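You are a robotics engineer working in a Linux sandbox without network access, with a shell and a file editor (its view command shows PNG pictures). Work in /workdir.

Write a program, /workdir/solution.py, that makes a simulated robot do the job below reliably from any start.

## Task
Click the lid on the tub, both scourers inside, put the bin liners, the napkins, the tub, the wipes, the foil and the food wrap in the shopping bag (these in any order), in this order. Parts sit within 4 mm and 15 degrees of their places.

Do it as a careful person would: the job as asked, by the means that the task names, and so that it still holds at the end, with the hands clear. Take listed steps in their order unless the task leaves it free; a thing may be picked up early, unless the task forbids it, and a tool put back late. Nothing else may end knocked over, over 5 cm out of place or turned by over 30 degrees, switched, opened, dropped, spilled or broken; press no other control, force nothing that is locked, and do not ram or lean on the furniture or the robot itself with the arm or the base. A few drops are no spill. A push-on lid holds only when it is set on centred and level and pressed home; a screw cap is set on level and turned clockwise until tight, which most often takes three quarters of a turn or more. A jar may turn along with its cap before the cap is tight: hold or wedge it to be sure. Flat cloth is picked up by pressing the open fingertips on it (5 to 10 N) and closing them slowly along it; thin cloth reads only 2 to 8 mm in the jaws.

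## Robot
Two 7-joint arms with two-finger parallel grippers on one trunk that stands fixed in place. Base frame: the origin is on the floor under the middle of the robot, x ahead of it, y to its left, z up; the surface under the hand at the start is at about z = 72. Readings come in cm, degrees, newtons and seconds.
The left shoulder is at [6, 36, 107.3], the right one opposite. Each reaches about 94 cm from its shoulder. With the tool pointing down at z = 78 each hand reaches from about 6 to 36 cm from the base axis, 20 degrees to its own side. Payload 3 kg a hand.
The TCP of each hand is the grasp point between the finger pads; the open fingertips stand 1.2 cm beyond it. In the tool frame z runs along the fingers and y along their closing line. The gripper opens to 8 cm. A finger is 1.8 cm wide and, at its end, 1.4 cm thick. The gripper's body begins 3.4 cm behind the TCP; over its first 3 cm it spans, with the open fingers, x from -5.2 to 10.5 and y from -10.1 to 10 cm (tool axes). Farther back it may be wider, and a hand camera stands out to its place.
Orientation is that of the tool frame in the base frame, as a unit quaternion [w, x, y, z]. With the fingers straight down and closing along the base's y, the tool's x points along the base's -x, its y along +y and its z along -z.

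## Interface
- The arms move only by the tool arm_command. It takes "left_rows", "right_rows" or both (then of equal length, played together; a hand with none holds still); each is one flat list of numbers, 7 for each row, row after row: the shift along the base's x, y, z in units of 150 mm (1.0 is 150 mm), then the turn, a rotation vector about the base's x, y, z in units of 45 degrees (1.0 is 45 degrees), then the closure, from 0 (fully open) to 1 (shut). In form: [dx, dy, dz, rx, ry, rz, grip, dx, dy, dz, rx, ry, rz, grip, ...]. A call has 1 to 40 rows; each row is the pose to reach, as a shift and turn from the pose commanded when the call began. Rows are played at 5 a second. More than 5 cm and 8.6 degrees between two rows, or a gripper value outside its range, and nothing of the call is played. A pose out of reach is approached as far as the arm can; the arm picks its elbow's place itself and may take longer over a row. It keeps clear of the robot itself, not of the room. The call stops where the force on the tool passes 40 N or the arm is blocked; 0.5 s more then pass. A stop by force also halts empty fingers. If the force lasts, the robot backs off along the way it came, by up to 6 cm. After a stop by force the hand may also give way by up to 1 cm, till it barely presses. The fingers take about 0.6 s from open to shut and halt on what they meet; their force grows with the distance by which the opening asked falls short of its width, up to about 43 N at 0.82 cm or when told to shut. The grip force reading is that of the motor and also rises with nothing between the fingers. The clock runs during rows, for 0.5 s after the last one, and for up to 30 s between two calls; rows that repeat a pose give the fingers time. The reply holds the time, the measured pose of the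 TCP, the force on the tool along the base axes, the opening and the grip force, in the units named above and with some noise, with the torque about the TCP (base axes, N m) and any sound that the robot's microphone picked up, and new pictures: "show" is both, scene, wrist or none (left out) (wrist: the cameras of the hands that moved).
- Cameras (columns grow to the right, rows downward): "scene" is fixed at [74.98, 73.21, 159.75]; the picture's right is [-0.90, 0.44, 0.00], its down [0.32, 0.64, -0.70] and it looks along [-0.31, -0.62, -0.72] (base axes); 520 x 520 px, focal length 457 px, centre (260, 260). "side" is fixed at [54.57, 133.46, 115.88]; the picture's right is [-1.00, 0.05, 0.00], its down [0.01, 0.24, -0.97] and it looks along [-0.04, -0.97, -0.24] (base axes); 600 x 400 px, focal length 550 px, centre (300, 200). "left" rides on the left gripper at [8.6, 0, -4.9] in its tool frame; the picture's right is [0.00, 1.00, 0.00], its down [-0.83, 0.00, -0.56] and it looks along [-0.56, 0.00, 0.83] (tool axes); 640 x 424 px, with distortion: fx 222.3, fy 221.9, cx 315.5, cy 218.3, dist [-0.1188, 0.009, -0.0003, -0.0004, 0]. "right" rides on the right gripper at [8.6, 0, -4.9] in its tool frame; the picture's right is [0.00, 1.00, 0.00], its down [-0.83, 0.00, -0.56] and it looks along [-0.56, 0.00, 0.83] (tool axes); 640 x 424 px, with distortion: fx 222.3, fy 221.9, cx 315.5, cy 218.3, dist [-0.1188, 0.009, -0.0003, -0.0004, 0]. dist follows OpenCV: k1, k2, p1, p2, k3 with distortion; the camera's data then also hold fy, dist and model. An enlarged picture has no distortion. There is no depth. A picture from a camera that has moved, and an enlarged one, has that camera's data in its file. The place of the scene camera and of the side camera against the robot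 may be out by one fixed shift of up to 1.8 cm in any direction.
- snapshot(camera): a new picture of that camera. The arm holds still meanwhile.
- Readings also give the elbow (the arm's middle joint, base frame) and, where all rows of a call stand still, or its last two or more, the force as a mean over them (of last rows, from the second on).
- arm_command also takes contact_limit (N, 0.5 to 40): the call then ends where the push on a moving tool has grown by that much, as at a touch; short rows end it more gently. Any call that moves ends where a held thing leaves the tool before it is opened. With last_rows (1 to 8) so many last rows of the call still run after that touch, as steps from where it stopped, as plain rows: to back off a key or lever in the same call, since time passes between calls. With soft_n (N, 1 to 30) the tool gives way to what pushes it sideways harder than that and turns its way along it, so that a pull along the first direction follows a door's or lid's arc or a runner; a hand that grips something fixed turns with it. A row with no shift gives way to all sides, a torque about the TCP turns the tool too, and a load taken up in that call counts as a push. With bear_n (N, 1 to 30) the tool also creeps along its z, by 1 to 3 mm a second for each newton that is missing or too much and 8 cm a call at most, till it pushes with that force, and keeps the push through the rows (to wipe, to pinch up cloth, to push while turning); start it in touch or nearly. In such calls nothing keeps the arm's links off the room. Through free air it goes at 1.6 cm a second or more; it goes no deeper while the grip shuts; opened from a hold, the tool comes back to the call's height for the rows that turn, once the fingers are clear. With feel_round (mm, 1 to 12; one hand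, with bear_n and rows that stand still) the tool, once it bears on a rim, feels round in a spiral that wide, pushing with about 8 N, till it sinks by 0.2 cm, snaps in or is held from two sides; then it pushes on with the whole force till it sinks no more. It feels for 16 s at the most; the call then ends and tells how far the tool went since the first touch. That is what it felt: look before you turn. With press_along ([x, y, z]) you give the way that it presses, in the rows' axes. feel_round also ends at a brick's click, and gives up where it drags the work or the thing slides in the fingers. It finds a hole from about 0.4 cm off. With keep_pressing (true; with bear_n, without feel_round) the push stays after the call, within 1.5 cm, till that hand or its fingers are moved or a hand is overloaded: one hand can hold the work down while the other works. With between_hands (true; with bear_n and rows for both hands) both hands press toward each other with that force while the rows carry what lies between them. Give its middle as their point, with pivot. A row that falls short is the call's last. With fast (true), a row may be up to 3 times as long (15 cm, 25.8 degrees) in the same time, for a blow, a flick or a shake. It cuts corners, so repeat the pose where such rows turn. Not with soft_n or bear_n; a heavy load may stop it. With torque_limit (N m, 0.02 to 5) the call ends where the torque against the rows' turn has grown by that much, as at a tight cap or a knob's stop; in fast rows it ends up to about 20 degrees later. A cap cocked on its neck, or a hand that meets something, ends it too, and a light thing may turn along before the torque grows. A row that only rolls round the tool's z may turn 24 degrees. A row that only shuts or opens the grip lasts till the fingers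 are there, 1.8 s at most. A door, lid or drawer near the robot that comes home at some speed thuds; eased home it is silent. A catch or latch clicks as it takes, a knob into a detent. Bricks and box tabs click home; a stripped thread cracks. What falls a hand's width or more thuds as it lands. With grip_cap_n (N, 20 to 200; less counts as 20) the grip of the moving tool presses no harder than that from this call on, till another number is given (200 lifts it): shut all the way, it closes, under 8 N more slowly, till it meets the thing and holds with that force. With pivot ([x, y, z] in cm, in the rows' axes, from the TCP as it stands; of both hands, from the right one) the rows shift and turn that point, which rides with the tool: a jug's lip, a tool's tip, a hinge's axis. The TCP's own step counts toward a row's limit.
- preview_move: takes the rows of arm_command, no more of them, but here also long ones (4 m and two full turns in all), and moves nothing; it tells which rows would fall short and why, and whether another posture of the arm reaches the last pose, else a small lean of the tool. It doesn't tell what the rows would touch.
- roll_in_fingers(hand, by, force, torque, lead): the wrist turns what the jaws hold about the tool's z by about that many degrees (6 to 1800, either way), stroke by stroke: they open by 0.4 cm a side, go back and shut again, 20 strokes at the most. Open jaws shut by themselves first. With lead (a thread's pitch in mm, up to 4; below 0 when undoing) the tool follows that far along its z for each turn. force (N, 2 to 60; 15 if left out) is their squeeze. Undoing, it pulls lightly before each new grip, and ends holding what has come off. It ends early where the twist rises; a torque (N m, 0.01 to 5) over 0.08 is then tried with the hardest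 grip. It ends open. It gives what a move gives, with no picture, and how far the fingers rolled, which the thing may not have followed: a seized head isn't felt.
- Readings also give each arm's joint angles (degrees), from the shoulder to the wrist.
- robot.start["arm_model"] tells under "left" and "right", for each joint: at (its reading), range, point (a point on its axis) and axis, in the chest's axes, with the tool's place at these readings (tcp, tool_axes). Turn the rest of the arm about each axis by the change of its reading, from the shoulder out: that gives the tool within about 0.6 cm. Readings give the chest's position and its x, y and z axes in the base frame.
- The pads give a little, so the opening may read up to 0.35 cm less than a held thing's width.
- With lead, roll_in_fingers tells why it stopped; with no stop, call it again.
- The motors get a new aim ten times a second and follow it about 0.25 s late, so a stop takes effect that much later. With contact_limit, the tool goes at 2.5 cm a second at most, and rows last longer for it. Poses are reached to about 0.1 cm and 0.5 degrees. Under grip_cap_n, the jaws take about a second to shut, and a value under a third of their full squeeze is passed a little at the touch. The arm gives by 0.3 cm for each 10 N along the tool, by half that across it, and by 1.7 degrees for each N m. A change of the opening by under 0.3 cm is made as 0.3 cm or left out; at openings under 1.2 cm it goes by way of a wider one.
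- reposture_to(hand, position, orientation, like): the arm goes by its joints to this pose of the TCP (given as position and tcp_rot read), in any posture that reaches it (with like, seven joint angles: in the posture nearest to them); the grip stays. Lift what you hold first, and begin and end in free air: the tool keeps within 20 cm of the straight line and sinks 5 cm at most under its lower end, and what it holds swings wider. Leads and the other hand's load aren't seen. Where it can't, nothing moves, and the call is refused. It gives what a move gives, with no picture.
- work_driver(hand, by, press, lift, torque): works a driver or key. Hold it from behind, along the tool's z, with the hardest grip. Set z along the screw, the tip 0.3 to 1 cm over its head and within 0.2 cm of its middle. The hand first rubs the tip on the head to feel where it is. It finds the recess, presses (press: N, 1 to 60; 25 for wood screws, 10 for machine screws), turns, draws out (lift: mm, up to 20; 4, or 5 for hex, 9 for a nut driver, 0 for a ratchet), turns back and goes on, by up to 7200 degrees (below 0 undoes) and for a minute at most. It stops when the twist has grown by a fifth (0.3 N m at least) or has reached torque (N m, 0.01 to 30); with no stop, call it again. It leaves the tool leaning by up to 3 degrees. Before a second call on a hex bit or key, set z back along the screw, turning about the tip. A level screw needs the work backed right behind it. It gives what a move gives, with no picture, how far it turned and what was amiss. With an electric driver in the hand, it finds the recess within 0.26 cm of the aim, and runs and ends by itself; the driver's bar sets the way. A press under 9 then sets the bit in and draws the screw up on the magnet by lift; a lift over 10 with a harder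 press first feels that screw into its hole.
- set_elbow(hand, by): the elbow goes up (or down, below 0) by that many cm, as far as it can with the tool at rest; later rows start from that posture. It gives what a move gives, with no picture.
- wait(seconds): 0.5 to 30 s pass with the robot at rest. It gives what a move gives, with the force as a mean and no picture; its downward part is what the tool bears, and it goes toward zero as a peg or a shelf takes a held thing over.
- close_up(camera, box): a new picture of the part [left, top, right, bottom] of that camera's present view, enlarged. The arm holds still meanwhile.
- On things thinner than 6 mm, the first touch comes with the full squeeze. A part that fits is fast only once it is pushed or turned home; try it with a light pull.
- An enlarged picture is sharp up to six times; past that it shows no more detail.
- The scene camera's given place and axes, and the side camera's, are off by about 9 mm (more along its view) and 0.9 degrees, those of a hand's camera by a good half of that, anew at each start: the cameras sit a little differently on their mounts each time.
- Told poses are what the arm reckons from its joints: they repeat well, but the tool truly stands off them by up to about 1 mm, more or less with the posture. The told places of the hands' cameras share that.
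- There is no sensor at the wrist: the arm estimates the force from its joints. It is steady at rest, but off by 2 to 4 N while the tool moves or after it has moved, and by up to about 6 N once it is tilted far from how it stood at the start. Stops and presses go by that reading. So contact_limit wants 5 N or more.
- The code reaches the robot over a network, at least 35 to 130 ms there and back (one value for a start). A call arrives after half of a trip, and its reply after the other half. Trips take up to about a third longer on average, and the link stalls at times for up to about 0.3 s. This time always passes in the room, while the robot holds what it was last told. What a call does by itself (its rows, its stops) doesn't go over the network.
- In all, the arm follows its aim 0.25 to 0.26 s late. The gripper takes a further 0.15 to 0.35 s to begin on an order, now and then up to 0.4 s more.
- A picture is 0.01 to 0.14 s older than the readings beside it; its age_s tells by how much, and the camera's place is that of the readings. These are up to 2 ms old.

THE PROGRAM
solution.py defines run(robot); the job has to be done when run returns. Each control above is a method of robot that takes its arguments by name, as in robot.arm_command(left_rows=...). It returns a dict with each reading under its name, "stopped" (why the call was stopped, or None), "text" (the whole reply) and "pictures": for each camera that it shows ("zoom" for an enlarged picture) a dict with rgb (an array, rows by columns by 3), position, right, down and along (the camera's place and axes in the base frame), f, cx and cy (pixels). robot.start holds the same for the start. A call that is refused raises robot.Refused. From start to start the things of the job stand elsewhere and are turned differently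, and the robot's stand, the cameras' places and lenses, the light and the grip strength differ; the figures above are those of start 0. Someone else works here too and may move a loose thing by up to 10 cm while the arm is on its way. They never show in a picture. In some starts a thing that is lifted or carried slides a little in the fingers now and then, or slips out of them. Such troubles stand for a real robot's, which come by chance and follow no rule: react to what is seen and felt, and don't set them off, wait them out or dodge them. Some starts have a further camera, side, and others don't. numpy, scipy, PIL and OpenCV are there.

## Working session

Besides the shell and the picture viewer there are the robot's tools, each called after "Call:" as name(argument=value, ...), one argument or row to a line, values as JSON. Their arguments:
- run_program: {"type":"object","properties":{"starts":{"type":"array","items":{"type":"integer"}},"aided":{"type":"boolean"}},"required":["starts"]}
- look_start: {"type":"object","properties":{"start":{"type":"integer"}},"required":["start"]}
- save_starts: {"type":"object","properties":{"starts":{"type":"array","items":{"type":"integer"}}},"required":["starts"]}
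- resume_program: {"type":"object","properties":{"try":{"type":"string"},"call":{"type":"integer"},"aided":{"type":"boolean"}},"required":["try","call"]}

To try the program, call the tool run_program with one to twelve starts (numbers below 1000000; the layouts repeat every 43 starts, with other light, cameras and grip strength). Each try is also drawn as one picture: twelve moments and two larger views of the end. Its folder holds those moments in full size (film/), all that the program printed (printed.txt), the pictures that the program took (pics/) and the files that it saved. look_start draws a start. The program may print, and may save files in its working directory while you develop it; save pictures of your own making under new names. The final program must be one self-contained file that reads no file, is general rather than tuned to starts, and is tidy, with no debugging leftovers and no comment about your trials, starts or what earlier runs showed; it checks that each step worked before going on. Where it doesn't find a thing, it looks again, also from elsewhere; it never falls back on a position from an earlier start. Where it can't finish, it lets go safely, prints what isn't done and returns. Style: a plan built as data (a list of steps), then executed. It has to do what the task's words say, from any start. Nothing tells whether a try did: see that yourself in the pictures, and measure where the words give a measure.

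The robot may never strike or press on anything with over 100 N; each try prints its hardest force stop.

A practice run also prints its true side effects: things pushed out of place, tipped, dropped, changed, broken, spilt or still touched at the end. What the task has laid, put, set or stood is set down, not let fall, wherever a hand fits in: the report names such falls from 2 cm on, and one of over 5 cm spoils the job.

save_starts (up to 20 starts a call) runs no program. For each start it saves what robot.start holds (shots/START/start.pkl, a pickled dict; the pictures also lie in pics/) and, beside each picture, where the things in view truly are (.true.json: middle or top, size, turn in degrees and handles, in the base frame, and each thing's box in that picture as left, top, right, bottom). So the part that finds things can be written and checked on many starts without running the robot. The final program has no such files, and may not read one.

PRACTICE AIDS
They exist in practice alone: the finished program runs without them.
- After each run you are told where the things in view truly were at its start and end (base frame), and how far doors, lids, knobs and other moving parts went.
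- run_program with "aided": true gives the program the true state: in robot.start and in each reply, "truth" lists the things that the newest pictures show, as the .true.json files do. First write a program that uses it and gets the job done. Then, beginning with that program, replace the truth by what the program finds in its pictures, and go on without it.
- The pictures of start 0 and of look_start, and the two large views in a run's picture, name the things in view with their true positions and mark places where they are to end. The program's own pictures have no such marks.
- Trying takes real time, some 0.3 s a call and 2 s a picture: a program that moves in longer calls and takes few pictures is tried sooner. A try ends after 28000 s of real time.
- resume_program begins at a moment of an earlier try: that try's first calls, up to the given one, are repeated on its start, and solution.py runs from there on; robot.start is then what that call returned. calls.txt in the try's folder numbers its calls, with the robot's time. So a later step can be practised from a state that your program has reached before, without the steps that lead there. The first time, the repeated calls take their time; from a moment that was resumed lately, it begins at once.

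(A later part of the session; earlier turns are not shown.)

```bash
cd /workdir; ls; wc -l src/*; cat dev/build.sh; cat src/d_arms.py
```

```text
dev
pics
runs
shots
solution.py
src
start0
  219 src/a_geometry.py
  159 src/b_world.py
  436 src/c_planner.py
  193 src/d_arms.py
  545 src/e_eyes.py
  512 src/f_job.py
 2064 total
#!/bin/bash
# build.sh aided|trace|final
cd /workdir
case $1 in
 aided) cat src/[a-d]_*.py dev/aided_eyes.py src/f_*.py dev/trace.py > ${2:-solution.py};;
 trace) cat src/[a-f]_*.py dev/trace.py > ${2:-solution.py};;
 chaos) cat src/[a-f]_*.py dev/trace.py dev/chaos.py > ${2:-solution.py};;
 final) cat src/[a-f]_*.py > ${2:-solution.py};;
esac


# --------------------------------------------------------------------------- moving

GRIP_FORCE = 20
TOUCH_FORCE = 8
HOLDING_FORCE = 1.2
FIRM_FORCE = 2.2
PARKED = {'left': Pose(vec(32, 48, 134), 0.0), 'right': Pose(vec(32, -48, 134), 0.0)}
READY = {'left': Pose(vec(50, 25, 118), 0.0), 'right': Pose(vec(50, -25, 118), 0.0)}
EASY_JOINTS = [0, 0, 0, 110, 0, 75, 0]


class Arms:
    """Turns poses into rows and keeps the latest readings."""

    def __init__(self, robot):
        self.robot = robot
        self.closure = dict.fromkeys(SHOULDERS, 0.0)
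        self.working = None     # the hand in use
        self.way = None         # the way that it has come down
        self.pose = {}
        self.sounds = []
        self.read(robot.start)

    def read(self, reply):
        self.reply = reply
        for line in reply['text'].splitlines():
            if line.startswith('heard'):
                self.sounds += re.findall('snap|pop', line)
        for hand in SHOULDERS:
            w, x, y, z = reply[hand + '_tcp_rot']
            turn = Rotation.from_quat([x, y, z, w]) * Rotation.from_matrix(FINGERS_DOWN.T)
            yaw, roll, pitch = turn.as_euler('ZXY', degrees=True)
            self.pose[hand] = Pose(vec(*reply[hand + '_position']), yaw, pitch, roll).wound(hand)

    def width(self, hand):
        return self.reply[hand + '_grip_width']

    def holds(self, hand):
        return self.reply[hand + '_finger_force'] > HOLDING_FORCE and self.width(hand) > 3.0

    def is_wound(self, hand):
        return abs(self.reply[hand + '_joint angles'][2]) > 60

    def is_flipped(self, hand):
        """Whether the wrist has turned over and bends backwards, which leaves it little range."""
        turn, bend = self.reply[hand + '_joint angles'][4:6]
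        return abs(turn) > 90 and bend < -10

    def rows(self, hand, poses):
        start = self.pose[hand]
        rows, last = [], np.zeros(3)
        for pose in poses:
            turn = Rotation.from_matrix(pose.axes @ start.axes.T).as_rotvec(degrees=True)
            if np.linalg.norm(turn - last) > 180:
                turn -= 360 * unit(turn)
            rows += [*(pose.at - start.at) / 15, *turn / 45, self.closure[hand]]
            last = turn
        return {hand + '_rows': [float(value) for value in rows]}

    def preview(self, hand, poses, angle=70.0):
        path, last = [], self.pose[hand]
        for pose in poses:
            path += between(last, pose, np.inf, angle)
            last = pose
        try:
            return self.robot.preview_move(**self.rows(hand, path))['text']
        except self.robot.Refused:
            return 'would fall short'

    def can_follow(self, hand, poses):
        """Whether that arm can go through the poses, if need be with the other parked or itself unwound."""
        verdict = self.preview(hand, poses)
        if 'other arm' in verdict and hand != self.working:
            self.use(hand)
        elif 'fall short' in verdict and self.is_flipped(hand):
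            self.unflip(hand)
        elif 'another posture' in verdict and self.is_wound(hand) and not self.holds(hand):
            self.unwind(hand)
        else:
            return 'fall short' not in verdict
        return self.can_follow(hand, poses)

    def play(self, hand, poses, **options):
        """Play one row for each pose; returns why the arm stopped early, or None."""
        while poses:
            reach = [abs(pose.yaw - self.pose[hand].yaw) < 150 for pose in poses[:40]] + [False]
            batch = max(1, reach.index(False))
            self.read(self.robot.arm_command(**self.rows(hand, poses[:batch]), **options))
            stopped = self.reply['stopped']
            if stopped and 'left the tool' in stopped and self.holds(hand):
                batch = 1 + np.argmin([sum(pose.away_from(self.pose[hand])) for pose in poses[:batch]])
                poses.insert(batch, poses[batch - 1])
            elif stopped:
                return stopped
            poses = poses[batch:]
        return None

    def move(self, hand, *poses, step=4.5, **options):
        """Go through the poses, easing into each; returns why the arm stopped early, or None."""
        path, last = [], self.pose[hand]
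        for pose in poses:
            distance, turn = last.away_from(pose)
            needed = max(distance / step, turn / 7.0)
            if distance < 0.03 and turn < 0.2:
                continue
            for rows in count(1):
                pace = np.minimum(1.0, 0.5 * np.minimum(np.arange(rows) + 1, rows - np.arange(rows)))
                if pace.sum() >= needed:
                    break
            path += [last.towards(pose, t) for t in pace.cumsum() / pace.sum()]
            last = pose
        return self.play(hand, path, **options)

    def go(self, hand, *poses, step=4.5):
        """Move through free air."""
        stopped = self.move(hand, *poses, step=step)
        if stopped:
            raise Setback(f'the {hand} hand stopped: {stopped}')

    def feel(self, hand, pose, step=0.35, force=TOUCH_FORCE):
        """Move slowly till the pose or a touch; returns how far short of the pose the hand is."""
        self.move(hand, pose, step=step, contact_limit=force)
        return self.pose[hand].away_from(pose)[0]

    def open(self, hand, opening):
        closure = float(np.clip(1 - opening / MAX_OPENING, 0, 1))
        if abs(closure - self.closure[hand]) > 0.02:
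            self.closure[hand] = closure
            self.play(hand, [self.pose[hand]] * 2, grip_cap_n=GRIP_FORCE)

    def shut(self, hand):
        self.closure[hand] = 1.0
        self.play(hand, [self.pose[hand]] * 4, grip_cap_n=GRIP_FORCE)
        return self.width(hand)

    def clasp(self, hand, kind):
        """Close on a thing, only so far on one that gives; returns whether it is held."""
        if kind.squeeze is None:
            return abs(self.shut(hand) - kind.size[1] + 0.2) < 0.8
        self.open(hand, min(self.width(hand), kind.size[1] + 0.5))
        for further in (0.0, 0.4, 0.8):
            self.open(hand, kind.size[1] - kind.squeeze - further)
            if self.reply[hand + '_finger_force'] > FIRM_FORCE:
                break
        return self.holds(hand)

    def leave(self):
        """Bring the working hand back up to the travel height, the way it came down."""
        hand = self.working
        if hand and self.pose[hand].at[2] < TRAVEL_Z - 1:
            pose = self.pose[hand]
            ahead = self.way.poses[-2::-1] if self.way else [pose.level_with(TRAVEL_Z)]
            self.go(hand, *[p for p in ahead if p.at[2] > pose.at[2] + 0.2], step=3.5)
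        self.way = None

    def use(self, hand):
        """Make way for that hand by parking the other."""
        if hand != self.working:
            self.leave()
            other = 'left' if hand == 'right' else 'right'
            self.go(other, PARKED[other])
            self.working = hand

    def travel(self, hand, pose):
        self.use(hand)
        self.leave()
        if self.is_flipped(hand):
            self.unflip(hand)
        self.go(hand, pose)

    def unflip(self, hand):
        """Swing the tool once round the line of the forearm, in free air, so that the wrist turns back."""
        self.use(hand)
        self.leave()
        here = self.pose[hand]
        for angle, side in product(range(0, 360, 45), (90, -90)):
            out, aside = 45 * heading(angle), 25 * heading(angle + side)
            loop = [replace(here, pitch=here.pitch + pitch, roll=here.roll + roll)
                    for pitch, roll, _ in (out, out + aside, aside, 0 * out)]
            if self.is_flipped(hand) and 'fall short' not in self.preview(hand, loop + [READY[hand]], 12.0):
                self.go(hand, *loop)
        if self.is_flipped(hand):
            raise Setback(f'the {hand} wrist does not turn back')

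    def unwind(self, hand):
        """Take the twist out of the upper arm, high in free air."""
        self.travel(hand, READY[hand])
        self.read(self.robot.reposture_to(hand=hand, position=self.reply[hand + '_position'],
                                          orientation=self.reply[hand + '_tcp_rot'], like=EASY_JOINTS))
        if self.is_wound(hand):
            raise Setback(f'the {hand} arm does not unwind')
```

```bash
cd /workdir; cat src/a_geometry.py src/b_world.py; cat src/f_job.py
```

```text
"""Close the scourer tub and pack the shopping bag.

Lengths are in cm, angles in degrees, forces in N, all in the robot's base frame.
"""
import heapq
import re
from collections import Counter
from dataclasses import dataclass, field, replace
from functools import lru_cache
from itertools import chain, count, islice, product
from operator import itemgetter

import cv2
import numpy as np
from scipy import ndimage
from scipy.spatial.transform import Rotation

# --------------------------------------------------------------------------- shapes

TABLE_Z = 72.0
UP = np.array([0.0, 0.0, 1.0])
UNCHECKED = 1.0         # the doubt about a place that no picture has borne out yet
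LOST = np.inf


def vec(*values):
    return np.array(values, float)


def unit(v):
    return v / np.linalg.norm(v)


def about(axis, degrees):
    """Rotation matrix about axis 0, 1 or 2."""
    c, s = np.cos(np.radians(degrees)), np.sin(np.radians(degrees))
    i, j = (axis + 1) % 3, (axis + 2) % 3
    m = np.eye(3)
    m[i, i], m[i, j], m[j, i], m[j, j] = c, -s, s, c
    return m


def heading(yaw):
    return about(2, yaw)[:, 0]


def bearing(v):
    return np.degrees(np.arctan2(v[1], v[0]))


def nearest_turn(angle, to, period=360.0):
    return (angle - to + period / 2) % period - period / 2 + to


@lru_cache(maxsize=None)
def shell(xs, ys, zs, spacing):
    """Points on the surface of the box that spans the three ranges."""
    axes = [np.linspace(a, b, int(np.ceil(abs(b - a) / spacing)) + 1) for a, b in (xs, ys, zs)]
    points = np.array(list(product(*axes)))
    return points[((points == [xs[0], ys[0], zs[0]]) | (points == [xs[1], ys[1], zs[1]])).any(1)]


@dataclass(frozen=True, eq=False)
class Solid:
    """An upright box, or a roll lying along its length; yaw is the heading of the length."""
    centre: np.ndarray
    yaw: float
    size: np.ndarray
    roll: bool = False
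    doubt: float = UNCHECKED
    proof: float = 1.0      # the merit of the best match that has shown it to be there
    overturned: bool = False

    @property
    def bottom(self):
        return self.centre[2] - self.size[2] / 2

    @property
    def top(self):
        return self.centre[2] + self.size[2] / 2

    def shifted(self, by):
        return replace(self, centre=self.centre + by)

    def outer(self, points):
        return np.asarray(points, float) @ about(2, self.yaw).T + self.centre

    def inner(self, points):
        return (np.asarray(points, float) - self.centre) @ about(2, self.yaw)

    def surface(self, spacing=2.5):
        half = self.size / 2
        points = shell(*zip(-half, half), spacing).copy()
        if self.roll:
            points[:, 1:] *= half[1] / np.maximum(np.hypot(*points[:, 1:].T), half[1])[:, None]
        return self.outer(points)

    def distance(self, points):
        """Signed distance from each point to the surface."""
        q = np.abs(self.inner(points))
        if self.roll:
            q = np.stack([q[..., 0], np.hypot(q[..., 1], q[..., 2])], -1) - self.size[:2] / 2
        else:
            q = q - self.size / 2
        return np.linalg.norm(np.maximum(q, 0), axis=-1) + np.minimum(q.max(-1), 0)

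    def hides(self, eye, points, margin=0.0):
        """Whether the box round the solid lies between the eye and each point."""
        start = self.inner(eye)
        faces = np.multiply.outer((-1, 1), self.size / 2 + margin) - start
        crossings = faces[:, None] / (self.inner(points) - start + 1e-9)
        return crossings.min(0).max(1).clip(0) < crossings.max(0).min(1).clip(max=1)

    def height_at(self, points):
        """Height of the upper side under each point; 0 beside the solid."""
        q = np.abs(self.inner(points))
        rise = np.sqrt(np.maximum(self.size[2] ** 2 / 4 - self.roll * q[:, 1] ** 2, 0))
        return np.where((q[:, :2] < self.size[:2] / 2).all(1), self.centre[2] + rise, 0.0)


def gap(points, solids):
    """Least distance from the points to any of the solids, counted up to 5 cm."""
    low, high = points.min(0) - 5.0, points.max(0) + 5.0
    near = [s for s in solids
            if np.linalg.norm(s.centre - s.centre.clip(low, high)) < np.linalg.norm(s.size) / 2]
    return min([5.0] + [solid.distance(points).min() for solid in near])


# --------------------------------------------------------------------------- the hand

FINGERS_DOWN = np.diag([-1.0, 1.0, -1.0])
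MAX_OPENING = 8.0
FINGERTIP = 1.2
CAMERA_AT = vec(8.6, 0.0, -4.9)
HAND_BODY = np.vstack([
    shell((-2.0, 2.0), (-10.1, 10.1), (-6.0, -3.4), 2.1),
    shell((-2.8, 2.8), (-10.1, 10.1), (-11.0, -6.5), 2.9),
    shell((-5.2, -3.0), (-1.8, 1.8), (-9.0, -5.0), 2.2),
    shell((7.3, 10.5), (-1.3, 1.3), (-8.0, -4.3), 2.0),
    shell((-2.8, 2.8), (-9.0, 9.0), (-15.0, -12.0), 3.0),
    shell((-4.0, 4.0), (-4.0, 4.0), (-24.0, -15.0), 4.0)])
FINGER = np.array([(x, y, z)
                   for z, ys in ((1.2, (0, 0.7, 1.45)), (0.4, (0, 1.45)), (-0.45, (0, 1.45)),
                                 (-1.3, (1.0, 2.0)), (-2.1, (1.2, 2.55)), (-3.4, (1.2, 2.55)))
                   for y in ys for x in (-0.9, 0.9)])
SHOULDERS = {'left': vec(6.0, 36.0, 107.3), 'right': vec(6.0, -36.0, 107.3)}
WRIST_MIDDLE = {'left': -45.0, 'right': 45.0}


@dataclass(frozen=True, eq=False)
class Pose:
    """A pose of the TCP. Pitch leans the hand about its closing line and raises the camera."""
    at: np.ndarray
    yaw: float
    pitch: float = 0.0
    roll: float = 0.0

    @property
    def axes(self):
        return about(2, self.yaw) @ about(0, self.roll) @ about(1, self.pitch) @ FINGERS_DOWN

    def shifted(self, by):
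        return replace(self, at=self.at + by)

    def raised(self, by):
        """The pose lifted square to its closing line."""
        return self.shifted(by * (about(2, self.yaw) @ about(0, self.roll))[:, 2])

    def level_with(self, z):
        return replace(self, at=vec(self.at[0], self.at[1], z))

    def towards(self, other, t):
        return Pose(*(a + t * (b - a) for a, b in zip(vars(self).values(), vars(other).values())))

    def away_from(self, other):
        """Distance and turn between two poses."""
        turn = vec(self.yaw - other.yaw, self.pitch - other.pitch, self.roll - other.roll)
        return np.linalg.norm(self.at - other.at), np.linalg.norm(turn)

    def is_near(self, other, distance, turn):
        return all(np.less(self.away_from(other), (distance, turn)))

    def fingers(self, opening):
        finger = FINGER + [0, opening / 2, 0]
        return np.vstack([finger, finger * [1, -1, 1]]) @ self.axes.T + self.at

    def wrist(self, hand):
        """Centre of the wrist, and the way from the shoulder to it across the tool."""
        along = self.axes[:, 2]
        flange = self.at - 21.0 * along
        out = flange - SHOULDERS[hand]
        out = unit(out - along * (out @ along))
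        return flange - 8.8 * out, out

    def body(self, hand):
        centre, out = self.wrist(hand)
        along = self.axes[:, 2]
        housing = centre + np.array(list(product((-5, 0, 5), (-5, 0, 5), (4.5,)))) @ [
            out, np.cross(along, out), along]
        return np.vstack([HAND_BODY @ self.axes.T + self.at, housing])

    def twist(self, hand):
        """How far the last joint is turned from the middle of its range."""
        out, axes = self.wrist(hand)[1], self.axes
        return nearest_turn(np.degrees(np.arctan2(-out @ axes[:, 1], -out @ axes[:, 0])) - WRIST_MIDDLE[hand], 0)

    def wound(self, hand):
        """The same pose, with its yaw counted the way the last joint can turn."""
        yaw = bearing(self.at - SHOULDERS[hand]) + WRIST_MIDDLE[hand] + self.twist(hand)
        return replace(self, yaw=nearest_turn(self.yaw, yaw))

    def strain(self, hand):
        """0 for an easy pose, over 1 for one that the arm cannot take."""
        arm = self.wrist(hand)[0] - SHOULDERS[hand]
        stretch = np.linalg.norm(arm)
        to_tool, to_forearm = np.degrees(np.arccos(np.clip(
            [arm @ self.axes[:, 2] / stretch, (stretch ** 2 + 478) / (78.6 * stretch)], -1, 1)))
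        return max(0.0, (stretch - 62.0) / 9.3, (26.0 - stretch) / 6.5,
                   (abs(self.twist(hand)) - 120.0) / 34.0, (to_forearm - to_tool + 2.0) / 20.0)


# --------------------------------------------------------------------------- the things

@dataclass(frozen=True)
class Kind:
    size: tuple
    depth: float            # how far under its top the TCP takes it
    roll: bool = False
    squeeze: float = None   # how far the jaws press into a thing that gives
    tilt: float = 0.0       # how far off level it is carried
    fins: float = 0.0       # the length of its flat ends, which neither bear nor give a hold
    period: int = 180       # the turn after which it looks the same

    def at(self, x, y, yaw, bottom=TABLE_Z):
        return Solid(vec(x, y, bottom + self.size[2] / 2), yaw, vec(*self.size), self.roll)


KINDS = {
    'tub': Kind((10.8, 5.8, 2.1), 0.5),
    'lid': Kind((10.8, 5.8, 2.9), 0.7, squeeze=0.25),
    'closed tub': Kind((10.8, 5.8, 4.4), 0.8, squeeze=0.25, tilt=15.0),
    'first scourer': Kind((4.2, 4.2, 3.4), 0.8),
    'second scourer': Kind((4.2, 4.2, 3.4), 0.8),
    'bin liners': Kind((8.5, 5.2, 5.2), 2.0, roll=True),
    'napkins': Kind((11.0, 5.6, 4.2), 1.4, squeeze=1.2),
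    'wipes': Kind((12.7, 5.9, 3.3), 1.3, squeeze=1.2, fins=2.0),
    'foil': Kind((21.5, 4.2, 4.2), 0.9, period=360),
    'food wrap': Kind((21.0, 4.2, 4.2), 1.5, roll=True, period=360),
}
SCOURERS = ('first scourer', 'second scourer')
POCKET_OFFSET = 2.38        # of each pocket from the middle of the tub
POCKET_FLOOR = 0.4
TABLE = Kind((55.0, 120.0, 0.0), 0.0)
BAG = Kind((22.0, 32.0, 18.0), 0.0)
BAG_FLOOR = 0.3
HANDLE_SIZE = vec(13.6, 14.4, 6.0)
TRAVEL_Z = 98.0
# A slot is x, y and heading in the bag's frame, and the height of its layer. The hand is nearly
# as wide as the bag, so the things lie crosswise in three layers about the middle. The tub
# comes last, since a push on it or on what it lies on can spring its lid.
SLOTS = {
    'food wrap': (0.5, -6.9, 39, 0.0),
    'bin liners': (-2.8, 8.0, 44, 0.0),
    'foil': (0.0, 0.8, 42, 0.0),
    'wipes': (0.8, -4.7, 170, 4.2),
    'napkins': (4.1, 2.6, 0, 4.2),
    'closed tub': (1.2, -1.0, 45, 8.4),
}


class Setback(Exception):
    """Something went wrong that another try may put right; a suspect is a thing to find anew."""

    def __init__(self, message, suspect=None):
        super().__init__(message)
        self.suspect = suspect


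@dataclass
class World:
    """What the robot believes about the table."""
    table: Solid = None
    bag: Solid = None
    loose: dict = field(default_factory=dict)       # things on the table, or fallen into the bag
    packed: dict = field(default_factory=dict)      # things put in the bag, in the bag's frame
    seated: dict = field(default_factory=dict)      # scourers in the tub: -1 or 1, the end
    covered: bool = False                           # whether the lid lies on the tub
    drooping: list = None                           # handles over the opening, if known: 1 near, -1 far

    def knows(self, name):
        return name in self.loose and self.loose[name].doubt < LOST

    def lose(self, name, near):
        """The thing is to be looked for; till it is found, its last place is kept clear of."""
        self.loose[name] = replace(KINDS[name].at(*near.centre[:2], near.yaw), doubt=LOST)

    def cover(self):
        tub = self.loose.pop('tub')
        self.loose.pop('lid', None)
        self.loose['closed tub'] = KINDS['closed tub'].at(*tub.centre[:2], tub.yaw)
        self.covered = True

    def uncover(self):
        whole = self.loose.pop('closed tub')
        self.lose('tub', whole)
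        self.lose('lid', whole)
        self.covered = False

    def unbagged(self):
        """The names of the things that should be lying about or be in a hand."""
        merged = ('tub', 'lid') if self.covered else ('closed tub',)
        return [name for name in KINDS if name not in (*merged, *self.seated, *self.packed)]

    def pocket(self, end):
        """Where a scourer sits in that end of the tub."""
        tub = self.loose['tub']
        return KINDS[SCOURERS[0]].at(*tub.outer([end * POCKET_OFFSET, 0, 0])[:2], tub.yaw, tub.bottom + POCKET_FLOOR)

    def is_lost(self, name):
        return name in self.loose and not self.knows(name)

    def from_bag(self, solid):
        return replace(solid, centre=self.bag.outer(solid.centre), yaw=solid.yaw + self.bag.yaw)

    def pack(self, name, solid):
        self.packed[name] = replace(solid, centre=self.bag.inner(solid.centre),
                                    yaw=solid.yaw - self.bag.yaw)

    def contents(self):
        return [self.from_bag(solid) for solid in self.packed.values()]

    def handles(self):
        """The room that the handles take when both hang outwards."""
        reach = (BAG.size[0] + HANDLE_SIZE[0]) / 2
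        return [self.from_bag(Solid(vec(side * reach, 0, 7.5), 0.0, HANDLE_SIZE)) for side in (-1, 1)]

    def furniture(self):
        """The sill along the table's far edge and the window behind it, with a margin."""
        edge = self.table.size[0] / 2
        return [Solid(self.table.outer([edge + start + 20, 0, 0]), self.table.yaw, vec(40, 400, 2 * height))
                for start, height in ((0.4, 4.6), (5.4, 150.0))]

    def others(self, *names):
        solids = [solid for name, solid in self.loose.items() if name not in names]
        if 'tub' in self.loose and 'tub' not in names:
            solids += [self.pocket(end) for end in self.seated.values()]
        return solids

    def obstacles(self, *names):
        bag = self.contents() if 'bag' in names else [replace(self.bag, size=self.bag.size + 0.6)]
        return self.others(*names) + bag + self.furniture()

    def is_in_bag(self, solid):
        return self.room_in_bag(solid.surface(50.0)) > -1.5

    def is_on_wall(self, solid):
        """Whether the solid lies across a wall of the bag, which it then holds down."""
        return gap(solid.surface(), [self.bag]) < -1.0 and not self.is_in_bag(solid)

    def on_table(self, solid, margin):
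        corners = self.table.inner(solid.surface(50.0))[:, :2]
        return (np.abs(corners) < self.table.size[:2] / 2 - margin).all()

    def room_in_bag(self, points):
        """Least distance from the points under the rim to the bag's walls."""
        inside = self.bag.inner(points[points[:, 2] < self.bag.top + 0.5])
        return (self.bag.size[:2] / 2 - 0.1 - np.abs(inside[:, :2])).min(initial=5.0)

    def rested_in_bag(self, solid, unevenness):
        """The solid lowered onto what is in the bag, and how far its middle is from tipping."""
        under = solid.outer(solid.size * shell((-0.5, 0.5), (-0.5, 0.5), (0.0, 0.0), 0.06))
        heights = np.full(len(under), TABLE_Z + BAG_FLOOR)
        for name, other in zip(self.packed, self.contents()):
            on_fin = np.abs(other.inner(under)[:, 0]) > other.size[0] / 2 - KINDS[name].fins
< truncated lines 375-543 >
...f.arms, way.hand, self.load.name
        arms.open(hand, way.opening)
        self.load = None
        for _ in range(TRIES):
            arms.go(hand, way.near, step=1.5)
            arms.go(hand, way.hover, step=2.5)
            if name not in ('lid', 'closed tub') or not self.eyes.sees_lid_in_hand(hand):
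                return
            arms.go(hand, way.near, step=2.5)
            arms.feel(hand, way.end.shifted(-3.0 * UP), step=0.25)
        raise Setback(f'the {name} clings to a finger')

    def set_down(self, goals):
        """Set the load down at one of the goals(); False if the hand can reach none."""
        name = self.load.name
        way = self.bring(goals)
        if way is None:
            return False
        self.lower(way, -0.1 if KINDS[name].tilt else 0.6 if way.goal.in_bag else 0.1)
        there = replace(way.goal.solid, doubt=UNCHECKED)
        if way.goal.in_bag:
            self.world.pack(name, there)
        else:
            self.world.loose[name] = there
        self.let_go(way)
        if way.goal.in_bag:
            self.arms.leave()
        self.eyes.observe(way.hand)
        return True

    def put_aside(self):
        load = self.load
        here = load.grip.held(load.solid, self.arms.pose[self.arms.working])
        spots = self.planner.free_spots(load.name, here, tuple(SHOULDERS))
        if not self.set_down(lambda: spots) and not self.set_down(lambda: [Goal(load.solid)]):
            raise Setback(f'there is no free place for the {load.name}')

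    def make_handy(self, name, hands):
        """Move the thing to where one of the hands has free access: carry it, or else push or roll it."""
        spots = self.planner.free_spots(name, self.inspect(name), hands)
        plan = None if self.take(name, lambda: spots, limit=12.0) else self.planner.shove(name)
        if plan is None:
            if not self.load and not self.take(name, lambda: spots):
                raise Setback(f'no hand can get at the {name}', name)
            if not self.set_down(lambda: spots):
                self.put_aside()
            return
        way, stroke, gain = plan
        self.arms.travel(way.hand, way.high)
        self.arms.open(way.hand, way.opening)
        self.arms.way = way
        self.arms.go(way.hand, way.hover, way.near, step=2.5)
        if self.arms.feel(way.hand, way.end) < 0.8:
            self.arms.feel(way.hand, way.end.shifted(stroke), step=0.5, force=15)
            self.world.loose[name] = replace(self.world.loose[name].shifted(gain), doubt=UNCHECKED)
            self.arms.go(way.hand, self.arms.pose[way.hand].shifted(6 * UP - 0.5 * unit(stroke)), step=2.0)
            self.arms.way = None
        self.arms.leave()
        self.eyes.observe(way.hand)

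    def fetch(self, name, goals):
        """Get the thing into a hand that can take it to one of the goals()."""
        for _ in range(4):
            if self.take(name, goals, limit=7.0):
                return
            grip = Grip(0.0, self.find(name).size[2] / 2 - KINDS[name].depth, 0.0)
            able = [hand for hand in SHOULDERS
                    if next(self.planner.ways_to_put(name, hand, grip, goals()), None)] or list(SHOULDERS)
            if any(self.planner.is_handy(name, self.find(name), hand) for hand in able):
                break
            self.make_handy(name, able)
        if not self.take(name, goals):
            raise Setback(f'no hand can take the {name} to its place', name)

    def bring_to_tub(self, name, goals):
        """Get the tub into the open, and the thing to just over one of the goals() on it."""
        for _ in range(4):
            tub = self.find('tub')
            if not any(self.planner.is_handy('tub', tub, hand) for hand in SHOULDERS):
                self.make_handy('tub', tuple(SHOULDERS))
        self.fetch(name, goals)
        way = self.bring(goals)
        if way is None:
            raise Setback('the tub is out of reach')
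        return way

    # ---- the steps of the plan

    def survey(self):
        world = self.world
        for hand in SHOULDERS:
            self.eyes.observe(hand, picture=None if self.arms.working else self.robot.start['pictures'][hand])
        if not self.look_round([vec(50, y, TABLE_Z) for y in (0, 25, -25)], 50, lambda: world.table):
            raise Setback('no sign of the table')
        targets = [world.table.outer([x, y, 0]) for x, y in product((-9, 9), (0, 20, -20, 40, -40))]
        if not self.look_round(targets, 45, lambda: world.bag, slant=0.15):
            raise Setback('no sign of the bag')
        self.look_into_bag(lambda: world.bag.doubt < 0.5)
        for side in (-1, 1):
            self.look_round([world.table.outer([0, 33 * side, 0])], 45, lambda: False)

    def is_bag_found(self):
        return self.world.bag

    def find_things(self):
        for name in self.world.unbagged():
            self.find(name)

    def are_things_found(self):
        return all(name in self.world.loose for name in self.world.unbagged())

    def seat_scourer(self, _):
        def pockets():
            self.find('tub')
            return [Goal(world.pocket(end).shifted(0.5 * UP), beside=('tub',))
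                    for end in (1, -1) if end not in world.seated.values()]

        world = self.world
        name = next(name for name in SCOURERS if name not in world.seated)
        way = self.bring_to_tub(name, pockets)
        self.lower(way, 0.0)
        world.lose(name, way.goal.solid)
        self.let_go(way)
        self.eyes.observe(way.hand)
        self.look_round([way.goal.solid.centre] * 3, 26, lambda: name in world.seated or world.loose[name].doubt < 0.25)

    def are_seated(self, number):
        return len(self.world.seated) >= number

    def set_lid_on(self):
        """Lay the lid on the tub, a little off along it so that a known end sinks over the neck."""
        def seat():
            tub = self.find('tub')
            if not self.are_seated(len(SCOURERS)):
                raise Setback('a scourer is not in its pocket')
            return [Goal(KINDS['lid'].at(*tub.outer([LID_LEAD, 0, 0])[:2], tub.yaw, tub.top), beside=('tub',))]

        way = self.bring_to_tub('lid', seat)
        self.arms.sounds.clear()
        self.lower(way, -0.08)
        self.world.cover()
        self.let_go(way)
        self.eyes.observe(way.hand)

    def is_covered(self):
        return self.world.covered

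    def over_tub(self, depth):
        """Bring a hand upright over the covered tub; returns its way down to that depth."""
        way = self.approach(lambda _: self.planner.first_followable(
            self.planner.ways_straight_down('closed tub', self.find('closed tub'), SHOULDERS, depth)))
        if way is None:
            raise Setback('the tub is out of reach')
        return way

    def click_lid(self):
        """Work the loose lid home from either end; one that lies askew or will not go is taken off again."""
        for direction in (-1, 1):
            way = self.over_tub(2.3)
            if not self.descend(way, 'closed tub'):
                self.arms.go(way.hand, way.near, way.hover, step=2.5)
                break
            self.slide_lid(way, direction)
            self.press_lid(way)
            if self.is_latched():
                self.eyes.observe(way.hand)
                return
        way = self.over_tub(0.5)
        if not self.descend(way, 'closed tub') or not self.arms.clasp(way.hand, KINDS['lid']):
            raise Setback('the fingers missed the loose lid', 'closed tub')
        self.hold_bare_lid()
        self.arms.go(way.hand, way.near, way.hover, step=2.0)
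        raise Setback('the lid does not click')

    def slide_lid(self, way, direction):
        """Centre the lid on the tub between the jaws, then slide it till it drags the tub along."""
        arms, hand, kind, tub = self.arms, way.hand, KINDS['closed tub'], self.world.loose['closed tub']
        arms.clasp(hand, kind)
        arms.open(hand, 6.3)
        upper = way.end.shifted(1.6 * UP)
        arms.go(hand, upper, step=1.0)
        arms.clasp(hand, kind)
        slide = direction * 0.9 * heading(tub.yaw)
        arms.go(hand, upper.shifted(slide + 0.05 * UP), step=0.25)
        arms.open(hand, 6.6)
        self.world.loose['closed tub'] = replace(tub.shifted(slide), doubt=UNCHECKED)

    def press_lid(self, way):
        arms, hand, tub = self.arms, way.hand, self.world.loose['closed tub']
        top = replace(way.end, at=tub.outer([0, 0, tub.size[2] / 2 + FINGERTIP]))
        arms.go(hand, top.shifted(1.5 * UP), step=1.5)
        arms.open(hand, 3.0)
        arms.go(hand, top.shifted(0.6 * UP), step=0.5)
        for force in (24, 36):
            if not self.is_latched():
                arms.feel(hand, top.shifted(-1.5 * UP), step=0.12, force=force)
                arms.go(hand, top.shifted(0.9 * UP), step=0.5)
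        arms.go(hand, way.hover, step=2.5)
        arms.open(hand, MAX_OPENING)

    def hold_bare_lid(self):
        """Note that the hand has the lid without the tub."""
        self.world.uncover()
        lid = self.world.loose.pop('lid')
        self.load = Load('lid', lid, Grip(0.0, lid.size[2] / 2 - KINDS['lid'].depth, 0.0))

    def is_latched(self):
        return self.world.covered and self.arms.sounds[-1:] == ['snap']

    def look_at_handles(self):
        self.world.drooping = None
        self.look_into_bag(lambda: self.world.drooping is not None)

    def fold_handle_out(self):
        world, arms = self.world, self.arms
        world.bag = replace(world.bag, doubt=UNCHECKED)
        self.look_at_handles()
        if not world.drooping:
            return
        plan = self.planner.handle_arc(world.drooping[0])
        if plan is None:
            raise Setback('no hand reaches the handle')
        hand, (above, pinch, *arc, clear) = plan
        arms.travel(hand, above)
        arms.open(hand, 5.6)
        arms.go(hand, pinch, step=2.5)
        arms.shut(hand)
        arms.play(hand, [pose for a, b in zip([pinch] + arc, arc) for pose in between(a, b, 2.0, 7.0)])
        arms.open(hand, MAX_OPENING)
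        arms.go(hand, clear, step=2.5)
        world.bag = replace(world.bag, doubt=UNCHECKED)
        self.look_at_handles()

    def is_opening_free(self):
        return self.world.drooping == [] or not self.world.loose

    def put_in_bag(self, name):
        """Set the thing down in its place; one that has fallen into the bag is taken up again for that."""
        def places():
            return self.planner.bag_goals(name, leeway=self.round)

        if not self.world.is_in_bag(self.find(name)):
            self.fetch(name, places)
        elif self.round == TRIES - 1 or not self.take(name, places):
            self.world.pack(name, self.world.loose.pop(name))
            print(f'Fallen into the bag, where no hand gets at it: the {name}')
            return
        if not self.set_down(places):
            raise Setback(f'there is no way into the bag for the {name} in this grip')
        self.look_at_handles()
        if not self.look_into_bag(lambda: self.world.packed[name].doubt < UNCHECKED):
            print(f'Set down in the bag, but not to be made out there: the {name}')

    def is_bagged(self, name):
        return name in self.world.packed

    # ---- carrying the plan out

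    def lose_load(self):
        load, self.load = self.load, None
        self.world.lose(load.name, load.grip.held(load.solid, self.arms.pose[self.arms.working]))

    def recover(self):
        """After a setback: hold nothing, stand clear and see what has happened."""
        arms, hand, load = self.arms, self.arms.working, self.load
        if hand is None:
            return
        if load and (not arms.holds(hand) or load.name == 'closed tub' and not self.is_latched()):
            self.lose_load()
            if arms.holds(hand):
                self.hold_bare_lid()
        if self.load:
            self.put_aside()
        arms.open(hand, max(arms.width(hand), arms.way.opening) if arms.way else MAX_OPENING)
        arms.leave()
        arms.open(hand, MAX_OPENING)
        self.eyes.observe(hand)

    def withdraw(self):
        """Park the working hand; anything still in it is first lowered onto what lies beneath."""
        arms, hand = self.arms, self.arms.working
        if hand is None:
            return
        if self.load:
            arms.feel(hand, arms.pose[hand].level_with(TABLE_Z + FINGERTIP), step=0.5)
            arms.open(hand, MAX_OPENING)
            self.lose_load()
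            arms.way = None
        arms.leave()
        arms.go(hand, PARKED[hand])

    def attempt(self, action, *arguments):
        """Whether the action ran through. Any fault counts as a setback, so that a load is still set down."""
        try:
            action(self, *arguments)
            return True
        except Exception as setback:
            print(f'Setback: {setback}')
            suspect = getattr(setback, 'suspect', None)
            if suspect in self.world.loose:
                self.world.lose(suspect, self.world.loose[suspect])
            return False

    def carry_out(self, plan):
        """Work on the first step that is not done till none is left; returns those not done."""
        def undone():
            return [step for step in plan if not step.is_done(self, *step.arguments)]

        tries = Counter()
        while True:
            step = next((step for step in undone() if step.vital or tries[step] < TRIES), None)
            if step is None or tries[step] == TRIES:
                return undone()
            self.round = tries[step]
            tries[step] += 1
            if not self.attempt(step.action, *step.arguments):
                if not any(self.attempt(Job.recover) for _ in range(TRIES)):
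                    return undone()


@dataclass(frozen=True)
class Step:
    title: str
    action: object
    is_done: object
    arguments: tuple = ()
    vital: bool = True      # whether the later steps have to wait for it


PLAN = [
    Step('find the bag', Job.survey, Job.is_bag_found),
    Step('find the things', Job.find_things, Job.are_things_found, vital=False),
    Step('seat the first scourer', Job.seat_scourer, Job.are_seated, (1,)),
    Step('seat the second scourer', Job.seat_scourer, Job.are_seated, (2,)),
    Step('set the lid on the tub', Job.set_lid_on, Job.is_covered),
    Step('click the lid home', Job.click_lid, Job.is_latched),
    Step('fold the handles out of the way', Job.fold_handle_out, Job.is_opening_free, vital=False),
    *(Step(f'bag the {name}', Job.put_in_bag, Job.is_bagged, (name,), vital=False) for name in SLOTS),
]


def run(robot):
    job = Job(robot)
    for _ in range(2):      # what was hemmed in or hidden may be free once other things are gone
        undone = job.carry_out(PLAN)
        if not job.attempt(Job.withdraw) or not undone:
            break
    print('Not done: ' + '; '.join(step.title for step in undone) if undone else 'Done.')
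```

```bash
cd /workdir; sed -n 1,260p src/f_job.py
```

```text
# --------------------------------------------------------------------------- the job

TRIES = 5
LID_LEAD = 0.35


@dataclass(frozen=True)
class Load:
    """The thing in the working hand."""
    name: str
    solid: Solid
    grip: Grip


class Job:
    def __init__(self, robot):
        self.robot = robot
        self.world = World()
        self.arms = Arms(robot)
        self.planner = Planner(self.world, self.arms)
        self.eyes = Eyes(robot, self.world, self.arms)
        self.load = None
        self.round = 0      # how often the present step has been tried before

    # ---- getting about and finding things

    def approach(self, choose):
        """Go to the way that choose(last choice) gives, looking and choosing anew until it holds."""
        arms, way = self.arms, None
        for _ in range(8):
            last, way = way, choose(way)
            if way is None:
                return None
            hand, here = way.hand, arms.pose[way.hand]
            looked, in_bag = last and last.hand == hand, way.goal and way.goal.in_bag
            if looked and not in_bag and here.is_near(last.hover, 1.0, 5) and way.end.is_near(last.end, 1.0, 5):
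                way = replace(way, high=last.high, hover=last.hover)
            lookout = way.high if in_bag else way.hover
            if looked and here.is_near(lookout, 2.0, 10):
                arms.go(hand, lookout)
                arms.way = way
                return way
            if looked and here.is_near(way.high, 6.0, 20):
                arms.go(hand, way.high, lookout)
                arms.way = way
            elif (hand == arms.working and arms.way and lookout is way.hover
                  and self.planner.is_clear(hand, here, way.hover, self.load)):
                arms.go(hand, way.hover)
                arms.way = way
            else:
                arms.travel(hand, way.high)
                if not self.load:
                    arms.open(hand, MAX_OPENING)
            self.eyes.observe(hand, self.load)
        raise Setback('the place keeps changing')

    def look_round(self, targets, height, is_enough, slant=0.45):
        """Look down at one point after another, each time from a new side, till it is enough."""
        cameras = []
        for target in targets:
            if is_enough():
                break
            self.arms.leave()
            view = self.planner.viewpoint(target, height, slant, cameras)
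            if view:
                self.arms.travel(*view)
                cameras.append(self.eyes.observe(view[0]))
        return is_enough()

    def find(self, name):
        """Where the thing lies; one that has been lost is looked for, first where it was."""
        def is_found():
            return world.knows(name) or name not in world.unbagged()

        world = self.world
        if not world.knows(name) and not self.load:
            targets = [world.table.outer([x, y, 0]) for y, x in product((32, -32, 48, -48, 0), (-14, 14))]
            if name in world.loose:
                last = world.loose[name].centre * [1, 1, 0] + TABLE_Z * UP
                targets = [last] * 3 + sorted(targets, key=lambda target: np.linalg.norm(target - last))
                if world.bag.distance(last) < 3:
                    self.look_into_bag(is_found)
            height, slant = ((38, 0.45), (30, 0.15), (45, 0.6))[self.round % 3]
            self.look_round(targets, height, is_found, slant)
        if world.knows(name):
            return world.loose[name]
        if name in SLOTS and world.is_lost(name) and world.bag.distance(world.loose[name].centre) < -1:
            world.pack(name, world.rested_in_bag(replace(world.loose.pop(name), doubt=UNCHECKED), 1.0)[0])
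            raise Setback(f'no sign of the {name}, lost over the bag, on the table: counted as in the bag')
        raise Setback(f'no sign of the {name} on the table')

    def inspect(self, name):
        """Place the thing exactly, from close by; on a later try afresh and at another slant."""
        loose, solid = self.world.loose, self.find(name)
        if self.round:
            loose[name] = replace(solid, doubt=UNCHECKED)
        self.look_round([solid.centre] * 2, 30, lambda: name not in loose or loose[name].doubt < 0.3,
                        slant=0.15 * (1 + self.round % 3))
        return self.find(name)

    def look_into_bag(self, is_enough):
        return self.look_round([self.world.bag.centre] * 3, 45, is_enough, slant=0.15)

    # ---- taking and setting down

    def take(self, name, goals, limit=np.inf):
        """Take the thing in a grip that also serves one of the goals(); False if there is none."""
        def choose(last):
            self.find(name)
            return self.planner.transfer(name, goals(), limit, last)

        way = self.approach(choose)
        if way is None:
            return False
        if not self.descend(way, name):
            raise Setback(f'the hand met something over the {name}', name)
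        if not self.arms.clasp(way.hand, KINDS[name]):
            raise Setback(f'the fingers missed the {name}', name)
        self.world.drooping = None
        solid = self.world.loose.pop(name)
        self.load = Load(name, solid, way.grip.carrying(solid))
        self.arms.play(way.hand, [way.end.raised(0.7), way.end.towards(way.near, 0.55), way.near])
        self.check_load()
        self.arms.go(way.hand, way.hover, step=2.0)
        return True

    def descend(self, way, name):
        """Lower the open fingers round the thing, after a last look; returns whether nothing was in the way."""
        self.arms.open(way.hand, way.opening)
        self.arms.go(way.hand, way.near, step=2.5)
        if self.round == 0 and self.eyes.has_moved(way.hand, name):
            raise Setback(f'the place of the {name} has changed', name)
        return self.arms.feel(way.hand, way.end) < 0.35

    def check_load(self):
        if not self.arms.holds(self.arms.working):
            raise Setback(f'the {self.load.name} slipped out')
        if self.load.name == 'closed tub' and not self.is_latched():
            raise Setback('the lid came off')

    def bring(self, goals):
        """Carry the load to just over one of the goals(); returns the way, or None."""
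        hand = self.arms.working

        def choose(_):
            self.check_load()
            return self.planner.placement(self.load.name, hand, self.load.grip, goals())

        way = self.approach(choose)
        if way:
            self.arms.go(hand, way.hover, way.near, way.end.shifted(1.5 * UP), step=2.5)
            self.check_load()
        return way

    def lower(self, way, below):
        """Lower the load till it touches or is that far below its place."""
        short = self.arms.feel(way.hand, way.end.shifted(-below * UP), step=0.25)
        if short > below + 0.7 and not self.arms.reply['stopped']:
            raise Setback(f'the arm does not reach down with the {self.load.name}')

    def let_go(self, way):
        """Open and draw back. The thin lid can stay hooked on a finger; it is then stripped off on its support."""
        arms, hand, name = self.arms, way.hand, self.load.name
        arms.open(hand, way.opening)
        self.load = None
        for _ in range(TRIES):
            arms.go(hand, way.near, step=1.5)
            arms.go(hand, way.hover, step=2.5)
            if name not in ('lid', 'closed tub') or not self.eyes.sees_lid_in_hand(hand):
                return
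            arms.go(hand, way.near, step=2.5)
            arms.feel(hand, way.end.shifted(-3.0 * UP), step=0.25)
        raise Setback(f'the {name} clings to a finger')

    def set_down(self, goals):
        """Set the load down at one of the goals(); False if the hand can reach none."""
        name = self.load.name
        way = self.bring(goals)
        if way is None:
            return False
        self.lower(way, -0.1 if KINDS[name].tilt else 0.6 if way.goal.in_bag else 0.1)
        there = replace(way.goal.solid, doubt=UNCHECKED)
        if way.goal.in_bag:
            self.world.pack(name, there)
        else:
            self.world.loose[name] = there
        self.let_go(way)
        if way.goal.in_bag:
            self.arms.leave()
        self.eyes.observe(way.hand)
        return True

    def put_aside(self):
        load = self.load
        here = load.grip.held(load.solid, self.arms.pose[self.arms.working])
        spots = self.planner.free_spots(load.name, here, tuple(SHOULDERS))
        if not self.set_down(lambda: spots) and not self.set_down(lambda: [Goal(load.solid)]):
            raise Setback(f'there is no free place for the {load.name}')

    def make_handy(self, name, hands):
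        """Move the thing to where one of the hands has free access: carry it, or else push or roll it."""
        spots = self.planner.free_spots(name, self.inspect(name), hands)
        plan = None if self.take(name, lambda: spots, limit=12.0) else self.planner.shove(name)
        if plan is None:
            if not self.load and not self.take(name, lambda: spots):
                raise Setback(f'no hand can get at the {name}', name)
            if not self.set_down(lambda: spots):
                self.put_aside()
            return
        way, stroke, gain = plan
        self.arms.travel(way.hand, way.high)
        self.arms.open(way.hand, way.opening)
        self.arms.way = way
        self.arms.go(way.hand, way.hover, way.near, step=2.5)
        if self.arms.feel(way.hand, way.end) < 0.8:
            self.arms.feel(way.hand, way.end.shifted(stroke), step=0.5, force=15)
            self.world.loose[name] = replace(self.world.loose[name].shifted(gain), doubt=UNCHECKED)
            self.arms.go(way.hand, self.arms.pose[way.hand].shifted(6 * UP - 0.5 * unit(stroke)), step=2.0)
            self.arms.way = None
        self.arms.leave()
        self.eyes.observe(way.hand)

    def fetch(self, name, goals):
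        """Get the thing into a hand that can take it to one of the goals()."""
        for _ in range(4):
            if self.take(name, goals, limit=7.0):
                return
            grip = Grip(0.0, self.find(name).size[2] / 2 - KINDS[name].depth, 0.0)
            able = [hand for hand in SHOULDERS
                    if next(self.planner.ways_to_put(name, hand, grip, goals()), None)] or list(SHOULDERS)
            if any(self.planner.is_handy(name, self.find(name), hand) for hand in able):
                break
            self.make_handy(name, able)
        if not self.take(name, goals):
            raise Setback(f'no hand can take the {name} to its place', name)

    def bring_to_tub(self, name, goals):
        """Get the tub into the open, and the thing to just over one of the goals() on it."""
        for _ in range(4):
            tub = self.find('tub')
            if not any(self.planner.is_handy('tub', tub, hand) for hand in SHOULDERS):
                self.make_handy('tub', tuple(SHOULDERS))
        self.fetch(name, goals)
        way = self.bring(goals)
        if way is None:
            raise Setback('the tub is out of reach')
        return way

    # ---- the steps of the plan

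    def survey(self):
        world = self.world
        for hand in SHOULDERS:
            self.eyes.observe(hand, picture=None if self.arms.working else self.robot.start['pictures'][hand])
        if not self.look_round([vec(50, y, TABLE_Z) for y in (0, 25, -25)], 50, lambda: world.table):
            raise Setback('no sign of the table')
        targets = [world.table.outer([x, y, 0]) for x, y in product((-9, 9), (0, 20, -20, 40, -40))]
        if not self.look_round(targets, 45, lambda: world.bag, slant=0.15):
```

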